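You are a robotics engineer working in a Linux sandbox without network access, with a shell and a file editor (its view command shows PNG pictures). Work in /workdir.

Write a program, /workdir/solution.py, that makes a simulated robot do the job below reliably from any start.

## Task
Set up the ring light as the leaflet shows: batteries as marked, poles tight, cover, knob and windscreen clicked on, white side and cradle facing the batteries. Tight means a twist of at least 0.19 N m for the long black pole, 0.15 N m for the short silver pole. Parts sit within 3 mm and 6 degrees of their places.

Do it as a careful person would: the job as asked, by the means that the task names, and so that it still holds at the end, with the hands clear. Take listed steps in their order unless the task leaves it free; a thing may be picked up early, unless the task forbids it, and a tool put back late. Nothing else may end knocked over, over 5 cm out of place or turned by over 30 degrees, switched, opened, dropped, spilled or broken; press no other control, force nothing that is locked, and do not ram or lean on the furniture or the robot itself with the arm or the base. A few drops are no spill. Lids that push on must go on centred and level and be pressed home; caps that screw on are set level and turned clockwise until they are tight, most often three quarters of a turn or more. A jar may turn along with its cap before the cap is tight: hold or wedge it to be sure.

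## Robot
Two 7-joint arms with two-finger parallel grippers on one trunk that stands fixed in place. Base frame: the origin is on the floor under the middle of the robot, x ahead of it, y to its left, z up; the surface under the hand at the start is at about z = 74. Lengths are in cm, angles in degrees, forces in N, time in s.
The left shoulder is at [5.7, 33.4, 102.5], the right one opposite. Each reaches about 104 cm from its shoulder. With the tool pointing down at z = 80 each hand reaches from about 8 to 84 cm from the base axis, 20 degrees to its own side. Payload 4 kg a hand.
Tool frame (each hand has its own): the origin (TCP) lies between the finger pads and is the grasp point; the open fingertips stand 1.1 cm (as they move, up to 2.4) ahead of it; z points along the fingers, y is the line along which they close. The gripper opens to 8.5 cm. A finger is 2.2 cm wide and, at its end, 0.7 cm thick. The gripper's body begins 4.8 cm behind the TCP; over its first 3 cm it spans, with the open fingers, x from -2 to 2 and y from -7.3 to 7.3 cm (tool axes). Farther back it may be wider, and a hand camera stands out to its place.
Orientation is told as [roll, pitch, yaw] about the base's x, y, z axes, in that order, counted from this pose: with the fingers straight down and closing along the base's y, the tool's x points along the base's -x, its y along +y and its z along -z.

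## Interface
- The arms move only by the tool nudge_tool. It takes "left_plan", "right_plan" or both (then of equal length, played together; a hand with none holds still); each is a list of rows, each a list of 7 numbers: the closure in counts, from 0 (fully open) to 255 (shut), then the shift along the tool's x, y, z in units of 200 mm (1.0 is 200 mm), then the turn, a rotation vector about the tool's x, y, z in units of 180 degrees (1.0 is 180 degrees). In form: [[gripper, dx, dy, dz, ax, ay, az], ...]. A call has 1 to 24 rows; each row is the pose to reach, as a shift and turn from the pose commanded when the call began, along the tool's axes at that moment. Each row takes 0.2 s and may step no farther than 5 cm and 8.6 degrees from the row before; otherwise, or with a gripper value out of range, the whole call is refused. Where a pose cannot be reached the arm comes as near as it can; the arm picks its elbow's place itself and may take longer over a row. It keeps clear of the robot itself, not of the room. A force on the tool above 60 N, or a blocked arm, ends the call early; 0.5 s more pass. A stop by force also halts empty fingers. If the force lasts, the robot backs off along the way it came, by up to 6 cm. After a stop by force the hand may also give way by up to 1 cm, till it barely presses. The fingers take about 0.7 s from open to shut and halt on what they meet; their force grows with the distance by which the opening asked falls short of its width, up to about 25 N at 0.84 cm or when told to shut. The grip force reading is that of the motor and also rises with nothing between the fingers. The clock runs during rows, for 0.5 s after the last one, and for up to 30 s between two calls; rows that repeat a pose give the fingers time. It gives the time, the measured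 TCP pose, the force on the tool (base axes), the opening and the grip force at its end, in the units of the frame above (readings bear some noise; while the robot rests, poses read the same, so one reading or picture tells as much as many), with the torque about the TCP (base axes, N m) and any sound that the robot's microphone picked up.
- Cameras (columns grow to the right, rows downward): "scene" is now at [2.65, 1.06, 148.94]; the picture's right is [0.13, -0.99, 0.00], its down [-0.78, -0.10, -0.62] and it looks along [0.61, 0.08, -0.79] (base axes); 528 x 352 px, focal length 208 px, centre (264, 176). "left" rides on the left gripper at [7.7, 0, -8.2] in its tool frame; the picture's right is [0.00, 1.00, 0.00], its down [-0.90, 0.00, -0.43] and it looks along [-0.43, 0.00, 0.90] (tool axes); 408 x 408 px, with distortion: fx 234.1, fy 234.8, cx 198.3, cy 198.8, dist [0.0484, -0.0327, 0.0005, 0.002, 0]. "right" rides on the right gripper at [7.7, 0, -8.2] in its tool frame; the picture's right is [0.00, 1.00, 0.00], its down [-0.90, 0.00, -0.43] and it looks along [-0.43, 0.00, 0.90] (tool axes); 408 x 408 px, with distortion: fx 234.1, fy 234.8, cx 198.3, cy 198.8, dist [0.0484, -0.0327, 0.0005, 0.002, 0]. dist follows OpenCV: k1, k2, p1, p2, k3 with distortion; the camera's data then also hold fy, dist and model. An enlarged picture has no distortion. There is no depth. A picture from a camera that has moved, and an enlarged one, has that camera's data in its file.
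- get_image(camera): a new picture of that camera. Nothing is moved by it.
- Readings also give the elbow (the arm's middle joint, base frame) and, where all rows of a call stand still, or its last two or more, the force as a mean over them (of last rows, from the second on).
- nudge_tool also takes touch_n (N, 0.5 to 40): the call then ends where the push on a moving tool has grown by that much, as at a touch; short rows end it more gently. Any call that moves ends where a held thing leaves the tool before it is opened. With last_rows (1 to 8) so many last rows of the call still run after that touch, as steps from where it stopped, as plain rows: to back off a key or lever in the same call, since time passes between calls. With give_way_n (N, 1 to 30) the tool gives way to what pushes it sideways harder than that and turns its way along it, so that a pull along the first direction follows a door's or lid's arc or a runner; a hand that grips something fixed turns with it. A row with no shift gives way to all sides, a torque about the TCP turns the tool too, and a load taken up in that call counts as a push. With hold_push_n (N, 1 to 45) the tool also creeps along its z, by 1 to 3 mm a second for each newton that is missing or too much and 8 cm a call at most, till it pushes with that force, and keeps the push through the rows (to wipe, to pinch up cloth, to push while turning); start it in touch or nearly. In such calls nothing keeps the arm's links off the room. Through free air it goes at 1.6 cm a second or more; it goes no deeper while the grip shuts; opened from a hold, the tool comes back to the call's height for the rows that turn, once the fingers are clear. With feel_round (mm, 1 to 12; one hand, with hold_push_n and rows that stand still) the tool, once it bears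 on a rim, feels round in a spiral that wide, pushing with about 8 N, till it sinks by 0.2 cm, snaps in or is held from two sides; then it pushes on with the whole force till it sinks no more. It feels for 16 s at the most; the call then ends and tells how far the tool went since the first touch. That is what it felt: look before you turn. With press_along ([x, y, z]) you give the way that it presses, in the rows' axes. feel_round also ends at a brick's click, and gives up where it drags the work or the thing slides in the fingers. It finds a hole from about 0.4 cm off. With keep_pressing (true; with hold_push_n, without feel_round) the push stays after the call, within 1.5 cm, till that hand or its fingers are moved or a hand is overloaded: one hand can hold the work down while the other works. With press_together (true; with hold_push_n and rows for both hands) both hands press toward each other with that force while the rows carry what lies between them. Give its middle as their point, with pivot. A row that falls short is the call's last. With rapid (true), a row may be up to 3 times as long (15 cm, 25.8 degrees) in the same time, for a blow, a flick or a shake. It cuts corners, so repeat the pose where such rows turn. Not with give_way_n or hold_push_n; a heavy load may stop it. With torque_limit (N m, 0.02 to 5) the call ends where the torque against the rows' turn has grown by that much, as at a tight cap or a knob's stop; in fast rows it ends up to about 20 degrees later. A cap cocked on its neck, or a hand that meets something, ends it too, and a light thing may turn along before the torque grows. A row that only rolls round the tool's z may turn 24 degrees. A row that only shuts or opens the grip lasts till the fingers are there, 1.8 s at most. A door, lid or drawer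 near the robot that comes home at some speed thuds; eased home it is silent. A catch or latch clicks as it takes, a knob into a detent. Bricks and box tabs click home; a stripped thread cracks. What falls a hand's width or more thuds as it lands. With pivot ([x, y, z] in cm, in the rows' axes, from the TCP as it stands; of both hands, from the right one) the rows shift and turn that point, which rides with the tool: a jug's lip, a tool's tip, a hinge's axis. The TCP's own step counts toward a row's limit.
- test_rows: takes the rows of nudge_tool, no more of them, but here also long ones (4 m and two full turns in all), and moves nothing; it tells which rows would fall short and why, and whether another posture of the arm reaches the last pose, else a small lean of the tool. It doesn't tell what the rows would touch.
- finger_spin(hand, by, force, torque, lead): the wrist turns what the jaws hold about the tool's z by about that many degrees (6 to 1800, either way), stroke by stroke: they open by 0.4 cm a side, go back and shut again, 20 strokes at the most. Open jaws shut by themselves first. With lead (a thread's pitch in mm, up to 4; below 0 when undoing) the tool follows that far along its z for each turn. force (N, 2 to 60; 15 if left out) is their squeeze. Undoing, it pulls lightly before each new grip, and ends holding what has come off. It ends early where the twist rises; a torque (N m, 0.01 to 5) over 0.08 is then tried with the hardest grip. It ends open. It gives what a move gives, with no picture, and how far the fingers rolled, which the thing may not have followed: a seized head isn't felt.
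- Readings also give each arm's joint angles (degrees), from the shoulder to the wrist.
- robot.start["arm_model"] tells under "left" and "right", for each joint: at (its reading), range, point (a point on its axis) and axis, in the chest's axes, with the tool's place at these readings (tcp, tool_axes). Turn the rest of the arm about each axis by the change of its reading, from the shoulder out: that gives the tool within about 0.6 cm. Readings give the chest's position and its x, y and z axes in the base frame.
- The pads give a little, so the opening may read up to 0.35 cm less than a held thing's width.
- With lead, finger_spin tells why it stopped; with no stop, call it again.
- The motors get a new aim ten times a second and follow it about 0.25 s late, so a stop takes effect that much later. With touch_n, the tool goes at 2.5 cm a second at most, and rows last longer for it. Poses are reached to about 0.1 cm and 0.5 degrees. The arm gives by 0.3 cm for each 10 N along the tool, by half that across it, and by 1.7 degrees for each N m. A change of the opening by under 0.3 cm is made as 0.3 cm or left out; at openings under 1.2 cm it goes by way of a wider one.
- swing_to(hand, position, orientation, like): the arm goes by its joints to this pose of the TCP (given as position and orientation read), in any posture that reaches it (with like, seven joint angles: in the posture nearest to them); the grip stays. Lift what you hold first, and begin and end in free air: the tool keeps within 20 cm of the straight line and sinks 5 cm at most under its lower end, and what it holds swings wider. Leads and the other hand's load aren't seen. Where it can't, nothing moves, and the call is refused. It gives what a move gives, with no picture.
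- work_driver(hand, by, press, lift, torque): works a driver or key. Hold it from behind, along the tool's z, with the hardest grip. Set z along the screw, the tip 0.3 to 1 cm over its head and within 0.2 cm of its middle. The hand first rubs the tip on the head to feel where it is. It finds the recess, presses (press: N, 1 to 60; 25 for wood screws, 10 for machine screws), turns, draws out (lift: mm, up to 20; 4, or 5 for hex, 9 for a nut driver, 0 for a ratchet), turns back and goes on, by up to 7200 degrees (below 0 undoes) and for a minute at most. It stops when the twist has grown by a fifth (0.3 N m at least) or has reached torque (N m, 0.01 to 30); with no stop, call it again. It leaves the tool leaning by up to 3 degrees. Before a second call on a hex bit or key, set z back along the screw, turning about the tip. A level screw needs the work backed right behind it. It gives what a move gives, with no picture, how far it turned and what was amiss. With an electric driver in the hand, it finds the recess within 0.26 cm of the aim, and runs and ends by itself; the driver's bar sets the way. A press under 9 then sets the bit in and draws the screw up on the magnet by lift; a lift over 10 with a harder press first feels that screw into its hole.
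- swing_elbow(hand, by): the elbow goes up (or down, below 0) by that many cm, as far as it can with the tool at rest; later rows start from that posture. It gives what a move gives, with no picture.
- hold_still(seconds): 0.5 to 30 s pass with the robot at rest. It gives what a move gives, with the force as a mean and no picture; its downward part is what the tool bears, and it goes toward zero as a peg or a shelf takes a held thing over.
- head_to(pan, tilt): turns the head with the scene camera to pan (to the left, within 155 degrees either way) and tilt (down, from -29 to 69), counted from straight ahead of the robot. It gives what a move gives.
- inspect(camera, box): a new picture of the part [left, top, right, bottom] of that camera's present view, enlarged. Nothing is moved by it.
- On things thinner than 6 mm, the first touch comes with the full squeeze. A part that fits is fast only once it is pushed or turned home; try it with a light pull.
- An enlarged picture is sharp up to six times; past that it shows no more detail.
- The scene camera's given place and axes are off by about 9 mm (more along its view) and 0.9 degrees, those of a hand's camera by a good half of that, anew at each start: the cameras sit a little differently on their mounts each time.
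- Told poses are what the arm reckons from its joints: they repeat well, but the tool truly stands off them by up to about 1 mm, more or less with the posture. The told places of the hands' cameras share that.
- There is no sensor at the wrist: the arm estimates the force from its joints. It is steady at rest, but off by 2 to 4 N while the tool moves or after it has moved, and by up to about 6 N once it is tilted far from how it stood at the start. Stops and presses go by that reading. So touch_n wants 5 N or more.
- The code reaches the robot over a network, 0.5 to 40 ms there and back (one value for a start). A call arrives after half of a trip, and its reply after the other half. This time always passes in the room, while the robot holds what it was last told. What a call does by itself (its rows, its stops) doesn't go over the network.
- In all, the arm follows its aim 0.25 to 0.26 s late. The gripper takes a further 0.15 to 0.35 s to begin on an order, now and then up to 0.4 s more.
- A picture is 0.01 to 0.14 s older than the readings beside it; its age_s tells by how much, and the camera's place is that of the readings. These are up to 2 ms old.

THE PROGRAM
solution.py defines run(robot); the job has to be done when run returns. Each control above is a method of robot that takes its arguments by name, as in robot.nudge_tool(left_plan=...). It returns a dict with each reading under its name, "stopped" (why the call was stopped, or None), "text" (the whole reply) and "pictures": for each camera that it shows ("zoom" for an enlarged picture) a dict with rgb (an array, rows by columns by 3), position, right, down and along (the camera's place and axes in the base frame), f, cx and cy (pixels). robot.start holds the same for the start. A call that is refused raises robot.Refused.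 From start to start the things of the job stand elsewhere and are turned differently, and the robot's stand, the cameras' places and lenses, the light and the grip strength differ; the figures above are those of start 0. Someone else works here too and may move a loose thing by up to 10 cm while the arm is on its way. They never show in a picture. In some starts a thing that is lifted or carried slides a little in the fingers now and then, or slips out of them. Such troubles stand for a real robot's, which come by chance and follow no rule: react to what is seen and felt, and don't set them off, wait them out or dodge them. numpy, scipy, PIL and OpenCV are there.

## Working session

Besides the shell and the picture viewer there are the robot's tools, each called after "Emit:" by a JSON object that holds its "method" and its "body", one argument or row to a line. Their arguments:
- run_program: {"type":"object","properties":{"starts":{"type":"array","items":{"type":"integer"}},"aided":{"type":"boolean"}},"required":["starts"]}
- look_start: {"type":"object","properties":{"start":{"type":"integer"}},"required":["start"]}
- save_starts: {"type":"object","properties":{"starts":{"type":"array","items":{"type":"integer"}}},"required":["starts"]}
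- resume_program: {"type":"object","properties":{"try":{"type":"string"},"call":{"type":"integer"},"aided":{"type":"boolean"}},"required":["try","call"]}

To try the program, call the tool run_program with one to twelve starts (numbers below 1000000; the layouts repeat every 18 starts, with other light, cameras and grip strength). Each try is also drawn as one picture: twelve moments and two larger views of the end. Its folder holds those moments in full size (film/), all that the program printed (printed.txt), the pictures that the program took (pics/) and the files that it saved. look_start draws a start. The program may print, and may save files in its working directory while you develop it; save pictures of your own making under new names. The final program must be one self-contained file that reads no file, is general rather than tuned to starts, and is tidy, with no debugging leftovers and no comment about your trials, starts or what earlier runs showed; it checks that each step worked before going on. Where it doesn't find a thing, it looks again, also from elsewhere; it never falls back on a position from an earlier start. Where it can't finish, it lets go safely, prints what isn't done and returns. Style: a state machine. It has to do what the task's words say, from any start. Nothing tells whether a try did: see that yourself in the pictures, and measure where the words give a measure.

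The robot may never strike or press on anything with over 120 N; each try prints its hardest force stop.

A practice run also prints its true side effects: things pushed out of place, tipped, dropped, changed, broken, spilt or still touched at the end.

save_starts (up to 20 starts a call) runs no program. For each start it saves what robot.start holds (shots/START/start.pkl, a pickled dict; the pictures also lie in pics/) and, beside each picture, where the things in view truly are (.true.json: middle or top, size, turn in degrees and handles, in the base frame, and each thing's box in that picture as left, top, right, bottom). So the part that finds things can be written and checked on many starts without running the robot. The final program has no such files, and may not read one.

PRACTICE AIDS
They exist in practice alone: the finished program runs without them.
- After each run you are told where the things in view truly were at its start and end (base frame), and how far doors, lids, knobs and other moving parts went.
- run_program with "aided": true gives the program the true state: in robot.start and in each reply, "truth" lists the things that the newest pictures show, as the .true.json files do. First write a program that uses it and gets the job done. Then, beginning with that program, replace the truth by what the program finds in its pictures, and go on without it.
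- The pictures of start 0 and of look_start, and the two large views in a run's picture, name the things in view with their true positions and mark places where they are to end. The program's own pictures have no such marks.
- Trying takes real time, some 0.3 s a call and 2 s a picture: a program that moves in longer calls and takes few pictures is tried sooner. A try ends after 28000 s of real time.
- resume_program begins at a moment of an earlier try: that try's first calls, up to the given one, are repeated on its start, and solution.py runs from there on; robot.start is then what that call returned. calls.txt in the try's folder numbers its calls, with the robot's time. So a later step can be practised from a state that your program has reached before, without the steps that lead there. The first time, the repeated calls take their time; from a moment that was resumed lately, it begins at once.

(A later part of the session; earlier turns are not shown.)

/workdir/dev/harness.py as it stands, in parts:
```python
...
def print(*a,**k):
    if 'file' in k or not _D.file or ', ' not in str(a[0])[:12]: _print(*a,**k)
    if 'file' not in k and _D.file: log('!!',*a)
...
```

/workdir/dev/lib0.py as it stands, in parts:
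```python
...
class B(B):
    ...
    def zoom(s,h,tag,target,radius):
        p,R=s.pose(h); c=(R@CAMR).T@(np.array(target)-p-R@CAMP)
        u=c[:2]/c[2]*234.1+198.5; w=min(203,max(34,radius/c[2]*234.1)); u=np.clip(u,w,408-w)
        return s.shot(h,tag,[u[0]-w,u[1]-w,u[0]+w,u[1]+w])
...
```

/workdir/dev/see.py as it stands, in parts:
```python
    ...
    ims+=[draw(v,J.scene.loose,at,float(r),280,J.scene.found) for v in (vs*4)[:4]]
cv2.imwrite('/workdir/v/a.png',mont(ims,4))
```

View /workdir/runs/034_start116/film.png

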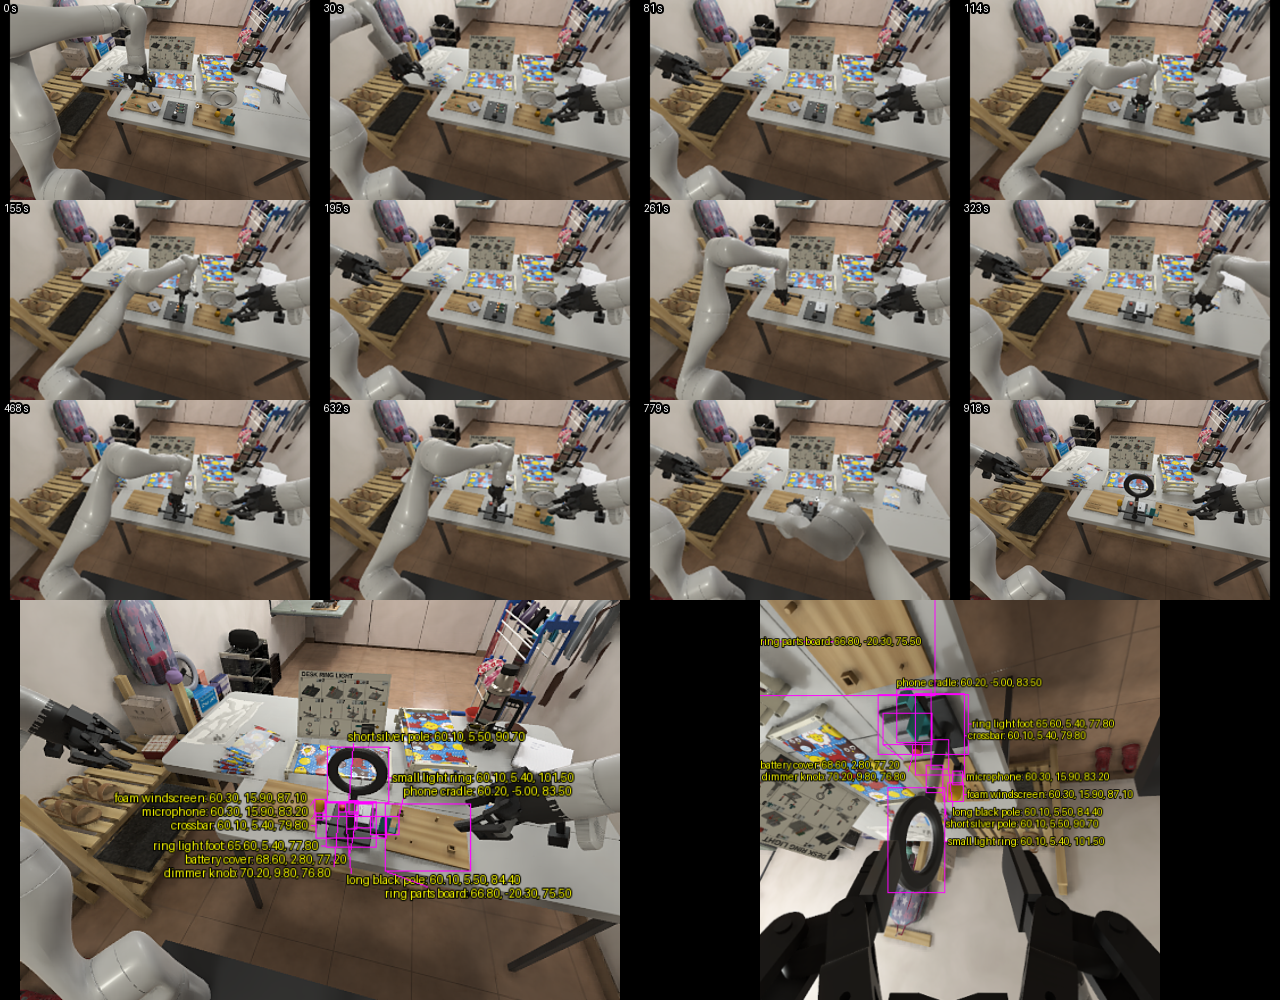

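```bash
cd /workdir && for f in runs/033_start11[01]/log.txt runs/031_start10[0-5]/log.txt; do echo $f; awk '/^LOWER battery/{p=1} /^RELEASE/{p=0} p||/seated\?/&&b; /^CHECK battery/{b=1} /^CHOOSE/{b=0}' $f | cut -c1-190; done | head -150
```

```text
runs/033_start110/log.txt
LOWER battery call 104 t=179 real 222
      #105 nudge l8 t=181 {'touch_n': 7.0} [58.43  9.53 78.19] F [-4.4  2.5  3.6] w 1.4 21.7 snap  
  height -0.01
  seated? 0.55 n101 0.06 0.3 [ 0.05  0.01 -0.03] [-0.2 -0.2  0.1] [58.39  9.47 76.27] yaw -89.6 tilt 89.9 | err [-0.11 -0.03 -0.03] yaw -90 tilt 21
LOWER battery call 132 t=215 real 268
      #133 nudge l8 t=217 {'touch_n': 7.0} [55.41  9.5  78.35] F [-1.1  0.9 -6.6] w 1.36 21.4 snap  stopped in row 8 (left hand): TOUCH
  height 0.13
  seated? 0.62 n97 0.18 0.6 [-0.16 -0.02 -0.07] [-0.1  0.6  0.1] [55.37  9.48 76.45] yaw -89.8 tilt 90.7 | err [-0.13 -0.02 -0.05] yaw -90 tilt 118
LOWER battery call 159 t=253 real 319
      #160 nudge l8 t=255 {'touch_n': 7.0} [52.44  9.46 78.97] F [-1.2  1.8  1.2] w 1.4 21.5   stopped in row 6 (left hand): TOUCH
      #161 nudge l4 t=256 {'touch_n': 7.0} [52.48  9.53 78.11] F [-4.4  4.3  3.8] w 1.4 22.1 snap  
  height 0.01
  seated? 0.59 n93 0.08 0.5 [-0.07 -0.03 -0.04] [-0.3  0.4  0.2] [52.48  9.45 76.37] yaw -90.0 tilt 90.5 | err [-0.12 -0.05 -0.03] yaw -90 tilt 1
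runs/033_start111/log.txt
LOWER battery call 64 t=112 real 148
      #65 nudge l8 t=114 {'touch_n': 7.0} [63.52 -0.66 78.72] F [-0.1  0.1 -0.5] w 1.41 23.6   stopped in row 8 (left hand): TOUCH
  height 0.44
      #66 nudge l8 t=116 {'hold_push_n': 11.1} [63.53 -0.69 78.25] F [-6.   3.6 11.3] w 1.41 24.1 snap  
      #67 nudge l1 t=117  [63.54 -0.68 78.25] F [-2.7  1.6  3.3] w 1.41 24.0   
      #68 nudge l1 t=118  [63.53 -0.68 78.25] F [-1.6  0.8  0.9] w 1.41 23.4   
  height -0.03 1
  seated? 0.59 n107 0.08 0.4 [ 0.06  0.02 -0.05] [-0.2  0.4  0.2] [63.51 -0.49 76.25] yaw -89.8 tilt 90.5 | err [ 0.01  0.01 -0.05] yaw -90 tilt 19
LOWER battery call 98 t=146 real 191
      #99 nudge l8 t=148 {'touch_n': 7.0} [59.64 -0.59 78.89] F [-0.9 -1.1 -3.6] w 5.02 24.3   stopped in row 8 (left hand): TOUCH
  height 0.21
      #100 nudge l8 t=150 {'hold_push_n': 12.6} [59.64 -0.6  78.86] F [-8.7  6.4 12.6] w 5.02 23.2   
      #101 nudge l1 t=151  [59.65 -0.6  78.86] F [-5.2  3.7  4.4] w 5.02 23.8   
      #102 nudge l1 t=152  [59.65 -0.6  78.87] F [-3.9  3.1  1.8] w 5.02 23.4   
  height 0.19 0
  seated? 0.55 n108 0.21 0.5 [ 0.21 -0.02 -0.03] [-0.4  0.3 -0. ] [60.49 -0.49 76.5 ] yaw -89.7 tilt 90.4 | err [-0.01  0.01  0.  ] yaw -90 tilt 18
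  seated? 0.56 n97 0.05 0.3 [ 0.04  0.01 -0.02] [ 0.3 -0.   0. ] [60.46 -0.51 76.3 ] yaw -90.3 tilt 90.1 | err [-0.04 -0.01 -0.  ] yaw -90 tilt 28
LOWER battery call 146 t=204 real 259
      #147 nudge l8 t=206 {'touch_n': 7.0} [57.55 -0.55 78.47] F [-2.2 -0.1 -1.7] w 1.37 23.8   stopped in row 8 (left hand): TOUCH
  height 0.18
      #148 nudge l8 t=208 {'hold_push_n': 14.2} [57.54 -0.54 78.23] F [-7.7  4.7 14.1] w 1.37 23.4 snap  
      #149 nudge l1 t=209  [57.54 -0.54 78.23] F [-4.7  2.3  5.1] w 1.37 23.6   
  height -0.06 1
  seated? 0.65 n92 0.08 0.7 [ 0.06 -0.01 -0.06] [0.3 0.6 0.1] [57.51 -0.47 76.25] yaw -90.4 tilt 90.7 | err [ 0.01  0.03 -0.05] yaw -90 tilt 144
runs/031_start100/log.txt
LOWER battery call 61 t=117 real 365
      #62 nudge r8 t=119 {'touch_n': 7.0} [54.2  -0.71 78.81] F [1.2 0.1 3.4] w 5.0 28.9   stopped in row 8 (right hand): TOUCH
  height 0.20
      #63 nudge r8 t=121 {'hold_push_n': 16.9} [54.19 -0.71 78.81] F [-3.  -3.  16.2] w 5.0 28.3   
      #64 nudge r1 t=122  [54.19 -0.71 78.81] F [-0.4 -1.1  8.1] w 5.0 29.2   
      #65 nudge r1 t=122  [54.2  -0.71 78.81] F [ 0.5 -0.6  5.1] w 5.0 28.4   
  height 0.20 0
  seated? 0.52 n100 0.21 1.0 [ 0.2   0.05 -0.05] [1.  0.4 0. ] [54.9  -0.57 76.46] yaw 98.2 tilt 90.6
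  seated? 0.56 n102 0.10 0.4 [ 0.08  0.   -0.05] [0.  0.4 0. ] [54.91 -0.56 76.16] yaw 99.1 tilt 90.6
LOWER battery call 106 t=173 real 458
      #107 nudge l8 t=176 {'touch_n': 7.0} [57.97 -0.11 78.09] F [-2.  -1.1 -0.3] w 1.37 29.2 snap  stopped in row 8 (left hand): TOUCH
  height 0.06
  seated? 0.61 n92 0.06 1.3 [ 0.05 -0.04 -0.  ] [-0.4 -1.3 -0. ] [57.97 -0.   76.27] yaw 99.6 tilt 88.9
LOWER battery call 135 t=215 real 531
      #136 nudge l8 t=217 {'touch_n': 7.0} [60.91  0.53 78.67] F [1.1 0.5 1. ] w 1.4 28.7   stopped in row 8 (left hand): TOUCH
  height 0.36
      #137 nudge l8 t=219 {'hold_push_n': 14.6} [60.93  0.5  78.28] F [-5.4  2.  14.6] w 1.4 29.1 snap  
      #138 nudge l1 t=220  [60.93  0.5  78.29] F [-2.   0.   6.3] w 1.4 28.9   
      #139 nudge l1 t=221  [60.93  0.5  78.29] F [-0.6 -0.9  3.1] w 1.4 28.7   
  height -0.02 1
  seated? 0.68 n87 0.06 0.2 [ 0.01 -0.06 -0.03] [-0.2  0.  -0.1] [60.96  0.4  76.25] yaw 99.2 tilt 90.2
runs/031_start101/log.txt
LOWER battery call 59 t=114 real 367
      #60 nudge l8 t=117 {'touch_n': 7.0} [62.16  2.76 78.37] F [ 2.2 -1.4 -4.9] w 1.41 38.3 snap  stopped in row 8 (left hand): TOUCH
  height 0.11
  seated? 0.64 n115 0.18 1.9 [-0.17  0.06 -0.04] [ 1.4  1.2 -0.1] [62.11  2.7  76.41] yaw -0.8 tilt 91.6
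LOWER battery call 90 t=156 real 424
      #91 nudge l8 t=158 {'touch_n': 7.0} [62.15 -0.29 78.4 ] F [ 1.8 -0.6 -5.1] w 1.37 38.0 snap  stopped in row 8 (left hand): TOUCH
  height 0.08
  seated? 0.67 n110 0.16 0.3 [-0.16 -0.01 -0.03] [ 0.2  0.1 -0.1] [62.16 -0.3  76.42] yaw 0.5 tilt 90.4
LOWER battery call 118 t=192 real 486
      #119 nudge l8 t=194 {'touch_n': 7.0} [61.78 -3.32 78.55] F [-1.3 -1.  -0.3] w 1.37 38.2   stopped in row 8 (left hand): TOUCH
  height 0.31
      #120 nudge l8 t=196 {'hold_push_n': 14.3} [61.79 -3.33 78.16] F [-9.2  3.5 14.5] w 1.37 37.4 snap  
      #121 nudge l1 t=197  [61.79 -3.33 78.16] F [-5.8  1.2  6.2] w 1.37 37.8   
      #122 nudge l1 t=198  [61.79 -3.33 78.16] F [-4.6  0.5  3.5] w 1.37 37.4   
  height -0.08 1
  seated? 0.66 n103 0.09 0.1 [ 0.06 -0.06 -0.03] [-0.1  0.1  0. ] [62.22 -3.32 76.2 ] yaw 0.8 tilt 90.4
runs/031_start102/log.txt
LOWER battery call 60 t=115 real 394
      #61 nudge l8 t=117 {'touch_n': 7.0} [63.56 14.73 78.81] F [0.5 1.  4.1] w 1.41 25.0   stopped in row 8 (left hand): TOUCH
  height 0.37
      #62 nudge l8 t=119 {'hold_push_n': 17.1} [63.56 14.73 78.38] F [-4.9  2.  16.9] w 1.41 24.5 snap  
      #63 nudge l1 t=120  [63.55 14.73 78.39] F [-0.4  1.   8.6] w 1.41 24.8   
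      #64 nudge l1 t=120  [63.56 14.73 78.39] F [-0.1  0.2  4.9] w 1.41 24.6   
  height -0.05 1
  seated? 0.55 n105 0.04 0.3 [0.03 0.03 0.01] [0.3 0.1 0.1] [63.49 14.52 76.32] yaw -90.4 tilt 90.0
LOWER battery call 90 t=153 real 459
      #91 nudge l8 t=155 {'touch_n': 7.0} [60.5  15.05 78.23] F [ 2.1 -0.2 -1.6] w 1.41 24.3   stopped in row 8 (left hand): TOUCH
  height 0.19
      #92 nudge l8 t=158 {'hold_push_n': 16.4} [60.48 15.06 78.17] F [-3.5  2.3 16.5] w 1.41 24.7 snap  
      #93 nudge l1 t=158  [60.48 15.06 78.18] F [-0.1  0.6  6.2] w 1.41 24.8   
  height 0.15 1
  seated? 0.65 n113 0.22 1.8 [-0.22  0.   -0.02] [-0.1  1.8 -0.1] [60.49 14.55 76.5 ] yaw -89.9 tilt 91.7
LOWER battery call 132 t=198 real 553
      #133 nudge l8 t=200 {'touch_n': 7.0} [57.62 14.61 79.07] F [1.2 0.9 1.6] w 1.37 24.8   stopped in row 5 (left hand): TOUCH
      #134 nudge l5 t=201 {'touch_n': 7.0} [57.62 14.63 79.02] F [ 2.  -0.3  1.8] w 1.37 24.9   stopped in row 3 (left hand): TOUCH
  height 0.87
      #135 nudge l8 t=203 {'hold_push_n': 9.1} [57.56 14.67 78.52] F [-3.1  3.4  8.6] w 1.37 24.8   
      #136 nudge l1 t=204  [57.56 14.67 78.52] F [-1.4  3.   3.8] w 1.37 24.2   
  height 0.37
      #137 nudge l8 t=206 {'hold_push_n': 16.1} [57.54 14.67 78.14] F [-4.5  4.  15.2] w 1.37 24.6 snap  
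      #138 nudge l1 t=207  [57.54 14.67 78.14] F [-1.6  2.8  6.6] w 1.37 24.9   
  height -0.01 1
  seated? 0.67 n100 0.04 0.6 [ 0.04 -0.01 -0.01] [ 0.5 -0.3  0.1] [57.53 14.55 76.34] yaw -90.8 tilt 89.7
runs/031_start103/log.txt
LOWER battery call 109 t=190 real 412
      #110 nudge l8 t=192 {'touch_n': 7.0} [63.93 -2.05 78.56] F [ 0.2 -0.3  1. ] w 1.35 38.7   stopped in row 8 (left hand): TOUCH
  height 0.40
      #111 nudge l8 t=194 {'hold_push_n': 13.0} [63.95 -2.07 78.12] F [-3.2  1.9 13.2] w 1.35 39.1 snap  
      #112 nudge l1 t=195  [63.95 -2.07 78.12] F [ 0.1 -0.2  5.2] w 1.35 39.0   
      #113 nudge l1 t=196  [63.95 -2.07 78.12] F [ 1.7 -1.   3.2] w 1.35 39.0   
  height -0.04 1
  seated? 0.59 n106 0.06 0.9 [ 0.03  0.   -0.05] [-0.5  0.7  0.1] [63.9  -2.07 76.26] yaw -90.2 tilt 90.8
LOWER battery call 140 t=232 real 495
      #141 nudge l8 t=234 {'touch_n': 7.0} [60.91 -2.02 78.44] F [ 1.2 -1.1 -5.3] w 1.4 38.8 snap  stopped in row 8 (left hand): TOUCH
  height 0.16
  seated? 0.56 n95 0.10 0.3 [-0.09 -0.03 -0.03] [-0.1 -0.3  0. ] [60.81 -2.02 76.42] yaw -90.5 tilt 89.7
LOWER battery call 169 t=268 real 551
      #170 nudge l8 t=270 {'touch_n': 7.0} [57.95 -1.51 78.7 ] F [ 0.7  0.1 -0.2] w 1.4 38.5   stopped in row 8 (left hand): TOUCH
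  height 0.39
      #171 nudge l8 t=273 {'hold_push_n': 12.8} [57.95 -1.51 78.29] F [-3.4  4.1 12.5] w 1.35 38.9 snap  
      #172 nudge l1 t=273  [57.95 -1.5  78.29] F [-0.7  1.   4.9] w 1.35 39.0   
      #173 nudge l1 t=274  [57.95 -1.51 78.3 ] F [0.7 1.2 0.7] w 1.35 39.1   
  height -0.01 1
  seated? 0.52 n105 0.11 0.3 [ 0.1  -0.01 -0.06] [-0.2 -0.2 -0.1] [57.92 -1.98 76.25] yaw -90.6 tilt 89.8
runs/031_start104/log.txt
LOWER battery call 60 t=111 real 365
      #61 nudge l8 t=113 {'touch_n': 7.0} [63.52 14.59 78.67] F [-0.9 -0.6  0.5] w 1.39 37.4   stopped in row 8 (left hand): TOUCH
  height 0.37
      #62 nudge l8 t=115 {'hold_push_n': 13.6} [63.55 14.58 78.25] F [-6.  -0.2 13.2] w 1.39 38.1 snap  
      #63 nudge l1 t=116  [63.55 14.58 78.25] F [-2.8 -0.6  4.8] w 1.39 38.1   
      #64 nudge l1 t=117  [63.54 14.58 78.26] F [-1.6 -1.   1.9] w 1.39 37.4   
  height -0.04 1
  seated? 0.58 n111 0.08 0.4 [ 0.06  0.03 -0.05] [-0.4  0.1  0.1] [63.54 14.53 76.28] yaw -89.7 tilt 90.2
LOWER battery call 102 t=157 real 438
      #103 nudge l8 t=158 {'touch_n': 7.0} [60.61 14.58 78.97] F [-0.9  0.1  1. ] w 1.39 37.7   stopped in row 6 (left hand): TOUCH
      #104 nudge l4 t=160 {'touch_n': 7.0} [60.61 14.58 78.88] F [-0.7  0.1 -0.6] w 1.39 38.0   stopped in row 4 (left hand): TOUCH
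  height 0.80
      #105 nudge l8 t=162 {'hold_push_n': 6.7} [60.64 14.56 78.87] F [-3.6  1.7  6.2] w 1.39 37.7   
      #106 nudge l1 t=163  [60.63 14.56 78.87] F [-2.3  1.2  3. ] w 1.39 37.8   
  height 0.79
      #107 nudge l8 t=172 {'hold_push_n': 9.7, 'feel_round': 4} [60.5  14.58 78.37] F [-1.  -1.2 -0.1] w 1.39 37.9   stopped in row 8 (left hand): it sank and bears again, or is held from tw
  FELT height 0.29
      #108 nudge l8 t=174 {'hold_push_n': 13.7} [60.51 14.58 78.22] F [-5.4  0.4 12.9] w 1.39 38.2 snap  
      #109 nudge l1 t=174  [60.51 14.58 78.22] F [-2.6 -0.7  5.3] w 1.39 38.2   
      #110 nudge l1 t=175  [60.51 14.59 78.22] F [-1.5 -1.2  2.6] w 1.39 37.7   
  height 0.14 1
  seated? 0.65 n103 0.04 1.9 [ 0.03  0.03 -0.02] [ 0.8 -1.7 -0. ] [60.51 14.5  76.39] yaw -90.9 tilt 88.3
LOWER battery call 136 t=207 real 527
```

Emit:
{"method": "run_program", "body": {
  "starts": [118,119,120,121,122,123]
}}

```text
start 118: the program ran to its end; ended at 933 s after 608 calls; force stops 0; side effects: none; picture: runs/035_start118/film.png
truly, at the start (base frame, cm): ring light foot middle [54.5, 1.9, 77.8], turned 99.0 degrees; crossbar middle [62.5, 26.5, 76.3], turned -90.0 degrees; small light ring middle [63.1, -26.9, 84.4], turned -90.0 degrees; phone cradle middle [51.3, -31.4, 79.6], turned -90.0 degrees; microphone middle [45.0, -21.8, 78.2], turned 154.0 degrees; battery middle [57.5, 42.9, 74.7], turned 159.0 degrees; battery middle [42.9, 43.7, 74.7], turned 41.0 degrees; battery middle [67.7, 15.3, 74.7], turned -91.0 degrees; battery cover middle [51.5, 19.5, 76.7], turned -90.0 degrees; dimmer knob middle [54.9, 25.8, 76.0], turned 66.0 degrees; long black pole middle [72.5, -29.2, 75.2], turned 83.0 degrees; short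 silver pole middle [53.6, -11.6, 78.6], turned 14.0 degrees; foam windscreen middle [53.3, -20.9, 77.0], turned -22.0 degrees; battery parts board middle [56.0, 26.5, 74.9], turned -90.0 degrees; ring parts board middle [56.6, -23.9, 75.5], turned -90.0 degrees
truly, at the end (base frame, cm): ring light foot middle [54.4, 1.9, 77.8], turned 99.0 degrees; crossbar middle [49.0, 1.0, 79.8], turned -81.0 degrees; small light ring middle [49.0, 1.0, 101.5], turned 99.0 degrees; phone cradle middle [51.0, -9.2, 83.5], turned 99.0 degrees; microphone middle [47.4, 11.4, 83.2], turned -170.0 degrees; battery middle [57.8, -0.1, 76.3], turned 99.0 degrees; battery middle [60.7, 0.4, 76.3], turned 99.0 degrees; battery middle [54.8, -0.6, 76.3], turned 99.0 degrees; battery cover middle [57.8, -0.1, 77.2], turned -81.0 degrees; dimmer knob middle [58.2, 7.0, 76.8], turned 51.0 degrees; long black pole middle [49.0, 1.1, 84.4], turned 161.0 degrees; short silver pole middle [49.0, 1.1, 90.7], turned 24.0 degrees; foam windscreen middle [47.4, 11.4, 87.1], turned -55.0 degrees; battery parts board middle [56.0, 26.5, 74.9], turned -90.0 degrees; ring parts board middle [56.6, -23.9, 75.5], turned -90.0 degrees
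approach, black pole: the black pole is not where it was
The ring light is set up.

start 119: the program ran to its end; ended at 878 s after 555 calls; force stops 0; side effects: none; picture: runs/035_start119/film.png
truly, at the start (base frame, cm): ring light foot middle [64.7, 2.8, 77.8], turned 1.0 degrees; crossbar middle [77.5, 23.6, 76.3], turned 91.0 degrees; small light ring middle [76.6, -26.0, 84.4], turned -93.0 degrees; phone cradle middle [64.6, -29.8, 79.6], turned -93.0 degrees; microphone middle [73.8, -5.5, 75.0], turned -4.0 degrees; battery middle [73.6, 43.3, 74.7], turned -138.0 degrees; battery middle [71.7, 29.8, 75.8], turned -21.0 degrees; battery middle [65.8, 27.2, 75.8], turned 119.0 degrees; battery cover middle [66.1, 20.1, 76.7], turned -93.0 degrees; dimmer knob middle [70.6, 41.1, 75.3], turned -22.0 degrees; long black pole middle [71.9, -28.5, 79.3], turned 131.0 degrees; short silver pole middle [82.1, -23.4, 77.5], turned -167.0 degrees; foam windscreen middle [71.9, -22.7, 77.0], turned -24.0 degrees; battery parts board middle [70.9, 26.9, 74.9], turned -93.0 degrees; ring parts board middle [70.3, -22.6, 75.5], turned -93.0 degrees
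truly, at the end (base frame, cm): ring light foot middle [64.7, 2.8, 77.8], turned 1.0 degrees; crossbar middle [64.7, 8.3, 79.8], turned -179.0 degrees; small light ring middle [64.7, 8.3, 101.5], turned 1.0 degrees; phone cradle middle [54.2, 7.9, 83.5], turned 1.0 degrees; microphone middle [75.2, 8.4, 83.2], turned 179.0 degrees; battery middle [62.3, -0.2, 76.3], turned 0.0 degrees; battery middle [62.2, 2.8, 76.3], turned 0.0 degrees; battery middle [62.3, -3.2, 76.4], turned 0.0 degrees; battery cover middle [62.3, -0.2, 77.2], turned -180.0 degrees; dimmer knob middle [69.3, -1.7, 76.8], turned -136.0 degrees; long black pole middle [64.7, 8.3, 84.4], turned 151.0 degrees; short silver pole middle [64.7, 8.3, 90.7], turned -119.0 degrees; foam windscreen middle [75.2, 8.4, 87.1], turned -45.0 degrees
The ring light is set up.

start 120: the program ran to its end; ended at 827 s after 528 calls; force stops 0; side effects: none; picture: runs/035_start120/film.png
truly, at the start (base frame, cm): ring light foot middle [63.5, 12.0, 77.8], turned -90.0 degrees; crossbar middle [66.3, 41.3, 76.3], turned 87.0 degrees; small light ring middle [68.4, -16.9, 84.4], turned -77.0 degrees; phone cradle middle [57.9, -23.8, 79.6], turned -77.0 degrees; microphone middle [63.1, -18.7, 79.3], turned 135.0 degrees; battery middle [74.2, 37.7, 74.7], turned -73.0 degrees; battery middle [53.0, 52.1, 74.7], turned 134.0 degrees; battery middle [72.7, 27.8, 75.4], turned -22.0 degrees; battery cover middle [52.7, 25.3, 76.7], turned 100.0 degrees; dimmer knob middle [59.1, 50.6, 75.2], turned -18.0 degrees; long black pole middle [57.8, 2.4, 76.3], turned 46.0 degrees; short silver pole middle [57.7, -8.9, 78.6], turned -133.0 degrees; foam windscreen middle [75.3, -8.9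, 75.7], turned 82.0 degrees; battery parts board middle [61.0, 35.8, 74.9], turned -91.0 degrees; ring parts board middle [61.4, -15.4, 75.5], turned -77.0 degrees
truly, at the end (base frame, cm): ring light foot middle [63.5, 12.0, 77.8], turned -90.0 degrees; crossbar middle [69.0, 12.0, 79.8], turned -90.0 degrees; small light ring middle [69.0, 12.0, 101.5], turned -90.0 degrees; phone cradle middle [68.8, 22.5, 83.5], turned -90.0 degrees; microphone middle [68.9, 1.4, 83.2], turned 178.0 degrees; battery middle [57.5, 14.5, 76.3], turned -91.0 degrees; battery middle [63.5, 14.5, 76.3], turned -90.0 degrees; battery middle [60.5, 14.5, 76.3], turned -91.0 degrees; battery cover middle [60.5, 14.5, 77.2], turned 90.0 degrees; dimmer knob middle [59.0, 7.5, 76.8], turned 144.0 degrees; long black pole middle [69.0, 12.0, 84.4], turned 57.0 degrees; short silver pole middle [69.0, 12.0, 90.7], turned -73.0 degrees; foam windscreen middle [68.9, 1.4, 87.1], turned -115.0 degrees; ring parts board middle [61.4, -15.4, 75.5], turned -77.0 degrees
The ring light is set up.

start 121: the program ran to its end; ended at 852 s after 532 calls; force stops 0; side effects: none; picture: runs/035_start121/film.png
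truly, at the start (base frame, cm): ring light foot middle [68.5, -3.0, 77.8], turned -90.0 degrees; crossbar middle [74.8, 21.1, 76.3], turned -83.0 degrees; small light ring middle [74.0, -29.3, 84.4], turned -83.0 degrees; phone cradle middle [62.8, -35.1, 79.6], turned -83.0 degrees; microphone middle [69.5, -18.8, 79.3], turned -26.0 degrees; battery middle [55.1, 30.9, 75.3], turned 154.0 degrees; battery middle [57.8, 22.0, 75.8], turned 115.0 degrees; battery middle [68.8, 22.8, 75.8], turned -94.0 degrees; battery cover middle [59.7, 13.3, 76.7], turned 70.0 degrees; dimmer knob middle [62.7, 34.1, 74.9], turned 108.0 degrees; long black pole middle [57.1, -45.5, 75.2], turned -18.0 degrees; short silver pole middle [72.3, -14.0, 78.6], turned -118.0 degrees; foam windscreen middle [53.7, -17.0, 76.4], turned -91.0 degrees; ring parts board middle [67.2, -27.0, 75.5], turned -83.0 degrees; battery parts board middle [68.4, 20.3, 74.9], turned -83.0 degrees
truly, at the end (base frame, cm): ring light foot middle [64.3, -4.9, 77.8], turned -91.0 degrees; crossbar middle [69.8, -5.0, 79.8], turned -90.0 degrees; small light ring middle [69.8, -4.9, 101.5], turned -91.0 degrees; phone cradle middle [69.7, 5.6, 83.5], turned -91.0 degrees; microphone middle [69.7, -15.4, 83.2], turned 89.0 degrees; battery middle [58.4, -2.3, 76.3], turned -91.0 degrees; battery middle [61.4, -2.3, 76.3], turned -91.0 degrees; battery middle [64.4, -2.4, 76.3], turned -91.0 degrees; battery cover middle [61.4, -2.3, 77.2], turned 89.0 degrees; dimmer knob middle [59.8, -9.3, 76.8], turned 154.0 degrees; long black pole middle [69.8, -5.0, 84.4], turned 103.0 degrees; short silver pole middle [69.8, -5.0, 90.7], turned 8.0 degrees; foam windscreen middle [69.7, -15.4, 87.1], turned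 19.0 degrees
The ring light is set up.

start 122: the program ran to its end; ended at 817 s after 545 calls; force stops 0; side effects: none; picture: runs/035_start122/film.png
truly, at the start (base frame, cm): ring light foot middle [63.5, 12.0, 77.8], turned -90.0 degrees; crossbar middle [71.4, 33.8, 76.3], turned -94.0 degrees; small light ring middle [70.0, -16.7, 84.4], turned -95.0 degrees; phone cradle middle [57.8, -20.2, 79.6], turned -95.0 degrees; microphone middle [67.1, 0.8, 78.2], turned 164.0 degrees; battery middle [60.3, 37.1, 75.8], turned -57.0 degrees; battery middle [60.5, 48.0, 75.8], turned 10.0 degrees; battery middle [66.4, 47.3, 75.8], turned -80.0 degrees; battery cover middle [54.4, 26.6, 76.7], turned 130.0 degrees; dimmer knob middle [65.8, 38.4, 76.0], turned -160.0 degrees; long black pole middle [62.4, -11.6, 79.3], turned 99.0 degrees; short silver pole middle [54.8, -3.2, 78.6], turned 171.0 degrees; foam windscreen middle [49.1, -30.9, 75.7], turned 80.0 degrees; ring parts board middle [63.7, -13.2, 75.5], turned -95.0 degrees; battery parts board middle [61.1, 35.6, 74.9], turned -91.0 degrees
truly, at the end (base frame, cm): ring light foot middle [63.5, 12.0, 77.8], turned -90.0 degrees; crossbar middle [69.0, 11.9, 79.8], turned 90.0 degrees; small light ring middle [69.0, 11.9, 101.5], turned -87.0 degrees; phone cradle middle [68.8, 22.4, 83.5], turned -90.0 degrees; microphone middle [69.0, 1.4, 83.2], turned -89.0 degrees; battery middle [57.5, 14.5, 76.3], turned -91.0 degrees; battery middle [60.6, 14.5, 76.3], turned -90.0 degrees; battery middle [63.5, 14.5, 76.3], turned -90.0 degrees; battery cover middle [60.5, 14.5, 77.2], turned 90.0 degrees; dimmer knob middle [59.0, 7.5, 76.8], turned 177.0 degrees; long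 black pole middle [69.0, 11.9, 84.4], turned 113.0 degrees; short silver pole middle [69.0, 11.9, 90.7], turned -165.0 degrees; foam windscreen middle [69.0, 1.4, 87.1], turned -109.0 degrees; battery parts board middle [61.1, 35.6, 74.9], turned -91.0 degrees
The ring light is set up.

start 123: the program ran to its end; ended at 781 s after 482 calls; force stops 0; side effects: none; picture: runs/035_start123/film.png
truly, at the start (base frame, cm): ring light foot middle [58.5, 7.0, 77.8], turned -90.0 degrees; crossbar middle [62.9, 40.6, 76.3], turned 86.0 degrees; small light ring middle [65.4, -18.5, 84.4], turned -83.0 degrees; phone cradle middle [54.2, -24.4, 79.6], turned -83.0 degrees; microphone middle [53.7, -7.3, 79.3], turned 10.0 degrees; battery middle [61.6, 20.7, 75.8], turned 113.0 degrees; battery middle [50.2, 47.4, 74.7], turned -130.0 degrees; battery middle [47.4, 49.1, 74.7], turned 8.0 degrees; battery cover middle [52.9, 23.0, 76.7], turned -9.0 degrees; dimmer knob middle [44.1, 18.9, 75.4], turned -93.0 degrees; long black pole middle [60.5, -34.5, 75.3], turned 16.0 degrees; short silver pole middle [58.6, -24.3, 78.6], turned -10.0 degrees; foam windscreen middle [44.5, -19.6, 75.7], turned 107.0 degrees; ring parts board middle [58.6, -16.3, 75.5], turned -83.0 degrees; battery parts board middle [56.0, 31.3, 74.9], turned -91.0 degrees
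truly, at the end (base frame, cm): ring light foot middle [58.5, 7.0, 77.8], turned -90.0 degrees; crossbar middle [64.1, 6.9, 79.8], turned -90.0 degrees; small light ring middle [64.0, 7.0, 101.5], turned -91.0 degrees; phone cradle middle [63.7, 17.4, 83.5], turned -90.0 degrees; microphone middle [64.1, -3.6, 83.2], turned -3.0 degrees; battery middle [58.5, 9.5, 76.3], turned -90.0 degrees; battery middle [55.5, 9.5, 76.3], turned -90.0 degrees; battery middle [52.5, 9.5, 76.3], turned -91.0 degrees; battery cover middle [55.5, 9.5, 77.2], turned 90.0 degrees; dimmer knob middle [54.0, 2.5, 76.8], turned -72.0 degrees; long black pole middle [64.0, 7.0, 84.4], turned -155.0 degrees; short silver pole middle [64.0, 7.0, 90.7], turned -159.0 degrees; foam windscreen middle [64.1, -3.6, 87.1], turned -84.0 degrees; ring parts board middle [58.6, -16.3, 75.5], turned -83.0 degrees; battery parts board middle [56.0, 31.3, 74.9], turned -91.0 degrees
The ring light is set up.
```

```bash
cd /workdir
cat > dev/ends.py <<'E'
import numpy as np
# foot, crossbar, ring, cradle, mic, 3 batteries, cover, knob, black, silver, windscreen : x y z yaw
D={
106:"63.9 -3.5 77.8 -90;69.4 -3.5 79.8 -90;69.4 -3.5 101.5 -91;69.1 7.0 83.5 -90;69.4 -14.0 83.2 -180;57.8 -1.0 76.3 -89;63.9 -1.0 76.4 -90;60.9 -1.0 76.3 -90;60.8 -1.0 77.2 90;59.4 -8.0 76.8 0;69.4 -3.5 84.4 0;69.4 -3.5 90.7 0;69.4 -14.0 87.1 0",
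107:"64.6 8.7 77.8 -89;70.1 8.8 79.8 -89;70.1 8.7 101.5 -89;69.7 19.3 83.5 -89;70.2 -1.7 83.2 0;61.6 11.2 76.3 -90;58.6 11.2 76.3 -89;64.6 11.2 76.3 -90;61.6 11.2 77.2 -89;60.1 4.2 76.8 0;70.1 8.8 84.4 0;70.1 8.8 90.7 0;70.2 -1.7 87.1 0",
108:"58.5 7.0 77.8 -90;64.0 6.9 79.8 -90;64.0 7.0 101.5 -91;63.7 17.4 83.5 -90;64.0 -3.5 83.2 89;52.5 9.5 76.3 -90;55.5 9.5 76.3 -90;58.5 9.5 76.3 -90;55.5 9.5 77.2 90;54.0 2.5 76.8 0;64.0 7.0 84.4 0;64.0 7.0 90.7 0;64.0 -3.5 87.1 0",
109:"58.5 2.0 77.8 -90;64.0 2.0 79.8 -90;64.0 2.0 101.5 -90;63.8 12.5 83.5 -90;64.0 -8.5 83.2 -90;52.5 4.5 76.3 -91;58.5 4.5 76.3 -90;55.5 4.5 76.3 -90;55.5 4.5 77.2 90;54.0 -2.5 76.8 0;64.0 2.0 84.4 0;64.0 2.0 90.7 0;64.0 -8.5 87.1 0",
110:"58.5 7.0 77.8 -90;64.1 7.0 79.8 -90;64.0 7.0 101.5 -91;63.7 17.5 83.5 -89;64.1 -3.5 83.2 -2;58.5 9.5 76.4 -89;55.6 9.5 76.3 -90;52.5 9.5 76.3 -90;55.5 9.5 77.2 -90;54.0 2.5 76.8 0;64.0 7.0 84.4 0;64.0 7.0 90.7 0;64.1 -3.5 87.1 0",
111:"63.5 -3.0 77.8 -90;69.0 -3.0 79.8 -90;69.0 -3.0 101.5 -90;68.8 7.4 83.5 -90;69.0 -13.5 83.2 180;63.5 -0.5 76.4 -90;57.5 -0.5 76.3 -90;60.5 -0.5 76.3 -90;60.5 -0.5 77.2 -90;59.0 -7.5 76.8 0;69.0 -3.0 84.4 0;69.0 -3.0 90.7 0;69.0 -13.5 87.1 0",
112:"58.5 -3.0 77.8 -90;64.0 -3.0 79.8 -90;64.0 -3.0 101.5 -89;63.6 7.5 83.5 -90;64.1 -13.5 83.2 -3;58.5 -0.5 76.3 -90;52.5 -0.5 76.4 -90;55.5 -0.5 76.3 -90;55.5 -0.5 77.2 90;54.0 -7.5 76.8 0;64.0 -3.0 84.4 0;64.0 -3.0 90.7 0;64.1 -13.5 87.1 0",
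113:"63.5 12.0 77.8 -90;69.0 11.9 79.8 -90;69.1 12.0 101.5 -92;68.7 22.5 83.5 -90;69.1 1.4 83.2 179;60.6 14.5 76.3 -90;57.5 14.5 76.4 -91;63.5 14.5 76.3 -90;60.5 14.5 77.2 89;59.0 7.5 76.8 0;69.0 12.0 84.4 0;69.0 12.0 90.7 0;69.1 1.4 87.1 0",
114:"67.3 12.4 77.8 -74;72.6 13.9 79.8 106;72.5 13.9 101.5 -75;69.4 23.9 83.5 -74;75.5 3.8 83.2 15;60.8 13.1 76.3 -73;66.6 14.8 76.3 -74;63.7 14.0 76.3 -75;63.7 14.0 77.2 105;64.2 6.8 76.8 0;72.5 13.9 84.4 0;72.5 13.9 90.7 0;75.5 3.8 87.1 0",
115:"58.5 -8.0 77.8 -90;64.1 -8.0 79.8 -90;64.1 -8.0 101.5 -90;63.8 2.4 83.5 -90;64.1 -18.6 83.2 1;52.5 -5.5 76.4 -90;58.5 -5.5 76.3 -90;55.5 -5.5 76.4 -90;55.5 -5.5 77.2 90;54.0 -12.5 76.8 0;64.0 -8.0 84.4 0;64.0 -8.0 90.7 0;64.1 -18.6 87.1 0",
116:"65.6 5.4 77.8 89;60.1 5.4 79.8 -91;60.1 5.4 101.5 89;60.2 -5.0 83.5 89;60.3 15.9 83.2 87;71.6 2.8 76.3 89;65.5 2.9 76.5 90;68.5 2.8 76.3 90;68.6 2.8 77.2 90;70.2 9.8 76.8 0;60.1 5.5 84.4 0;60.1 5.5 90.7 0;60.3 15.9 87.1 0",
117:"54.1 1.9 77.8 179;54.0 -3.6 79.8 -2;54.0 -3.7 101.5 178;64.4 -3.6 83.5 179;43.5 -3.3 83.2 179;56.6 1.8 76.3 179;56.7 4.8 76.3 179;56.7 7.8 76.3 179;56.7 4.8 77.2 179;49.7 6.5 76.8 0;54.0 -3.6 84.4 0;54.0 -3.6 90.7 0;43.5 -3.3 87.1 0",
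118:"54.4 1.9 77.8 99;49.0 1.0 79.8 -81;49.0 1.0 101.5 99;51.0 -9.2 83.5 99;47.4 11.4 83.2 -170;57.8 -0.1 76.3 99;60.7 0.4 76.3 99;54.8 -0.6 76.3 99;57.8 -0.1 77.2 -81;58.2 7.0 76.8 0;49.0 1.1 84.4 0;49.0 1.1 90.7 0;47.4 11.4 87.1 0",
119:"64.7 2.8 77.8 1;64.7 8.3 79.8 -179;64.7 8.3 101.5 1;54.2 7.9 83.5 1;75.2 8.4 83.2 179;62.3 -0.2 76.3 0;62.2 2.8 76.3 0;62.3 -3.2 76.4 0;62.3 -0.2 77.2 -180;69.3 -1.7 76.8 0;64.7 8.3 84.4 0;64.7 8.3 90.7 0;75.2 8.4 87.1 0",
120:"63.5 12.0 77.8 -90;69.0 12.0 79.8 -90;69.0 12.0 101.5 -90;68.8 22.5 83.5 -90;68.9 1.4 83.2 178;57.5 14.5 76.3 -91;63.5 14.5 76.3 -90;60.5 14.5 76.3 -91;60.5 14.5 77.2 90;59.0 7.5 76.8 0;69.0 12.0 84.4 0;69.0 12.0 90.7 0;68.9 1.4 87.1 0",
121:"64.3 -4.9 77.8 -91;69.8 -5.0 79.8 -90;69.8 -4.9 101.5 -91;69.7 5.6 83.5 -91;69.7 -15.4 83.2 89;58.4 -2.3 76.3 -91;61.4 -2.3 76.3 -91;64.4 -2.4 76.3 -91;61.4 -2.3 77.2 89;59.8 -9.3 76.8 0;69.8 -5.0 84.4 0;69.8 -5.0 90.7 0;69.7 -15.4 87.1 0",
122:"63.5 12.0 77.8 -90;69.0 11.9 79.8 90;69.0 11.9 101.5 -87;68.8 22.4 83.5 -90;69.0 1.4 83.2 -89;57.5 14.5 76.3 -91;60.6 14.5 76.3 -90;63.5 14.5 76.3 -90;60.5 14.5 77.2 90;59.0 7.5 76.8 0;69.0 11.9 84.4 0;69.0 11.9 90.7 0;69.0 1.4 87.1 0",
123:"58.5 7.0 77.8 -90;64.1 6.9 79.8 -90;64.0 7.0 101.5 -91;63.7 17.4 83.5 -90;64.1 -3.6 83.2 -3;58.5 9.5 76.3 -90;55.5 9.5 76.3 -90;52.5 9.5 76.3 -91;55.5 9.5 77.2 90;54.0 2.5 76.8 0;64.0 7.0 84.4 0;64.0 7.0 90.7 0;64.1 -3.6 87.1 0"}
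N='crossbar ring cradle mic bat bat bat cover knob black silver wind'.split()
S={'crossbar':[(0,5.5,79.8)],'ring':[(0,5.5,101.5)],'cradle':[(-10.5,5.23,83.5)],'mic':[(10.5,5.5,83.2)],'bat':[(-2.5,y,76.33) for y in(0,-3,-6)],'cover':[(-2.5,-3,77.2)],'knob':[(4.5,-4.5,76.8)],'black':[(0,5.5,84.4)],'silver':[(0,5.5,90.7)],'wind':[(10.5,5.5,87.1)]}
P={'crossbar':180,'ring':360,'cradle':360,'mic':90,'bat':360,'cover':180}
for k,t in D.items():
    a=np.array([r.split() for r in t.split(';')],float); f=a[0]; c,s=np.cos(np.radians(f[3])),np.sin(np.radians(f[3])); e=[];g=[]
    for n,r in zip(N,a[1:]):
        d=r[:2]-f[:2]; p=np.array([c*d[0]+s*d[1],-s*d[0]+c*d[1],r[2]])
        e.append((round(10*min(np.linalg.norm(p-q) for q in S[n]),1),n))
        if n in P: g.append((abs((r[3]-f[3]+P[n]/2)%P[n]-P[n]/2),n))
    print(k,'worst %.1f mm %s'%max(e),'| %.0f deg %s'%max(g))
E
python dev/ends.py; ls runs/035_start123/film; python - <<'E'
import cv2,glob,numpy as np
ims=[]
for d in sorted(glob.glob('/workdir/runs/03[245]_start*')):
    fs=sorted(glob.glob(d+'/pics/*zoom.png')); im=cv2.imread(fs[-3]); h,w=im.shape[:2]; m=min(h,w)
    im=cv2.resize(im[(h-m)//2:(h+m)//2,(w-m)//2:(w+m)//2],(220,220),interpolation=cv2.INTER_AREA); cv2.putText(im,d[-3:],(3,16),0,.6,(0,0,255),2); ims.append(im)
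cv2.imwrite('/workdir/v/a.png',np.vstack([np.hstack(ims[i:i+6]) for i in range(0,18,6)]))
E
```

```text
106 worst 1.0 mm cover | 1 deg ring
107 worst 1.2 mm bat | 1 deg mic
108 worst 1.0 mm crossbar | 1 deg ring
109 worst 0.7 mm cradle | 1 deg bat
110 worst 1.0 mm wind | 2 deg mic
111 worst 1.2 mm cradle | 0 deg ring
112 worst 1.3 mm cradle | 3 deg mic
113 worst 1.4 mm wind | 2 deg ring
114 worst 0.9 mm silver | 1 deg ring
115 worst 1.4 mm wind | 1 deg mic
116 worst 1.8 mm bat | 2 deg mic
117 worst 1.4 mm cradle | 1 deg ring
118 worst 1.5 mm cradle | 1 deg mic
119 worst 1.3 mm wind | 2 deg mic
120 worst 1.4 mm wind | 2 deg mic
121 worst 1.3 mm wind | 1 deg crossbar
122 worst 1.2 mm cradle | 3 deg ring
123 worst 1.4 mm wind | 3 deg mic
00_0s.png
01_38s.png
02_89s.png
03_115s.png
04_152s.png
05_182s.png
06_228s.png
07_267s.png
08_339s.png
09_502s.png
10_647s.png
11_781s.png
```

View /workdir/v/a.png

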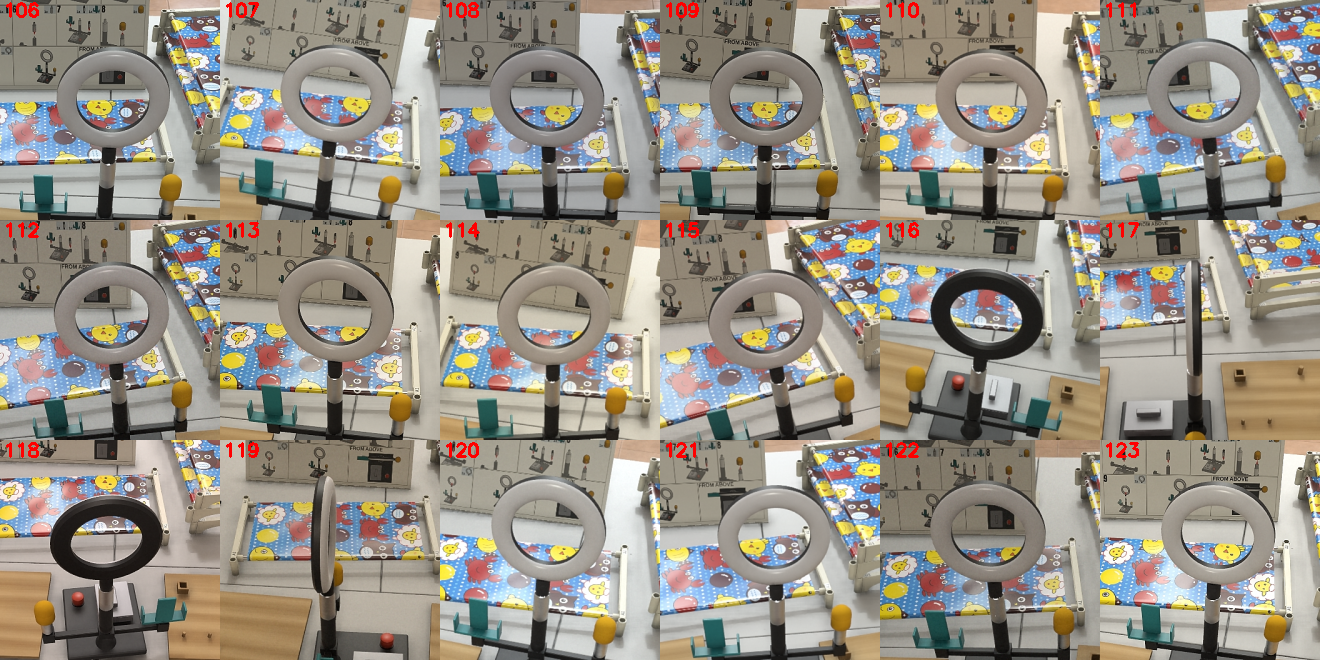

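```bash
cd /workdir && cmp solution.py v/solution_032.py && cmp solution.py runs/035_start123/solution.py && echo same; grep -n -i "open(\|pickle\|imread\|imwrite\|truth\|np.load\|sleep\|TODO\|debug\|trial\|earlier run\|start [0-9]" solution.py | head; grep -n "print(" solution.py; head -30 solution.py; grep -h "finge" runs/031_start10*/log.txt | cut -c1-260 | head -14
```

```text
same
1644:        trial = poses[index]
1645:        trial[:, 2, 3] -= drops[index] + 1
1646:        index = index[(room(trial) > 2.4) & np.isfinite(arm.strain(trial))]
2090:                print(f'{self.state.name.lower()}, {self.step.name if self.step else "at the end"}: {setback}')
2094:        print('Not done: ' + ', '.join(undone) if undone else 'The ring light is set up.')
"""Assembles the desk ring light shown on the leaflet.

Lengths are in cm, angles in degrees, poses are 4 x 4 matrices in the base frame.
The parts are found by fitting their shapes to the edges in the hand cameras' pictures;
a state machine then takes the leaflet's steps in order and checks each of them.
"""
import contextlib
import dataclasses
import enum
import functools
import itertools

import cv2
import numpy as np
from scipy.spatial.transform import Rotation

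# ----------------------------------------------------------------------------- geometry

EX, EY, EZ = np.eye(3)
CORNERS = np.array(list(itertools.product((-1, 1), repeat=3)))


def unit(v):
    v = np.asarray(v, float)
    return v / np.maximum(np.linalg.norm(v, axis=-1, keepdims=True), 1e-12)


def length(v):
    return np.linalg.norm(v, axis=-1)

      #334 finge r t=532 {'torque': 0.31} [48.85  1.08 85.4 ] F [ 0.5 -0.4  1.7] w 3.74 0.1  920.0 
      #335 finge r t=558 {'torque': 0.31} [48.89  1.13 85.39] F [-0.2 -0.1  2.3] w 3.74 0.0  143.0 the twist at the wrist rose to the torque asked for
      #412 finge r t=720 {'torque': 0.31} [48.83  1.1  90.86] F [0.8 0.7 2.4] w 3.74 0.1  920.0 
      #413 finge r t=747 {'torque': 0.31} [48.91  1.   90.84] F [0.2 0.8 1.1] w 3.74 0.0  157.0 the twist at the wrist rose to the torque asked for
      #284 finge l t=454 {'torque': 0.34} [64.67  8.28 85.39] F [-1.1 -0.4 -1.1] w 3.76 0.1  890.0 
      #285 finge l t=490 {'torque': 0.34} [64.63  8.28 85.32] F [-0.7  0.5 -0.5] w 3.72 0.1  193.0 the twist at the wrist rose to the torque asked for
      #359 finge l t=653 {'torque': 0.34} [64.6   8.31 90.81] F [-1.5 -0.7 -0.5] w 3.88 0.0  890.0 
      #360 finge l t=690 {'torque': 0.34} [64.57  8.33 90.83] F [ 0.1  1.5 -0.2] w 3.91 0.2  193.0 the twist at the wrist rose to the torque asked for
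      #479 finge l t=751 {'torque': 0.27} [69.04 11.96 85.38] F [0.5 2.1 2.8] w 3.76 0.0  900.0 
      #480 finge l t=787 {'torque': 0.27} [69.09 11.95 85.39] F [0.5 1.4 4. ] w 3.76 0.1  183.0 the twist at the wrist rose to the torque asked for
      #523 finge l t=898 {'torque': 0.26} [69.02 11.98 91.02] F [0.3 1.9 3. ] w 3.88 0.1  890.0 
      #524 finge l t=934 {'torque': 0.26} [69.05 12.   91.14] F [ 0.2 -0.6  2.1] w 3.72 0.1  193.0 the twist at the wrist rose to the torque asked for
      #315 finge r t=498 {'torque': 0.34} [69.38 -4.75 85.35] F [-1.5  0.4 -0.2] w 3.6 0.2  890.0 
      #316 finge r t=534 {'torque': 0.34} [69.46 -4.74 85.27] F [-0.5  0.1 -0.5] w 3.6 0.1  199.0 the twist at the wrist rose to the torque asked for
```

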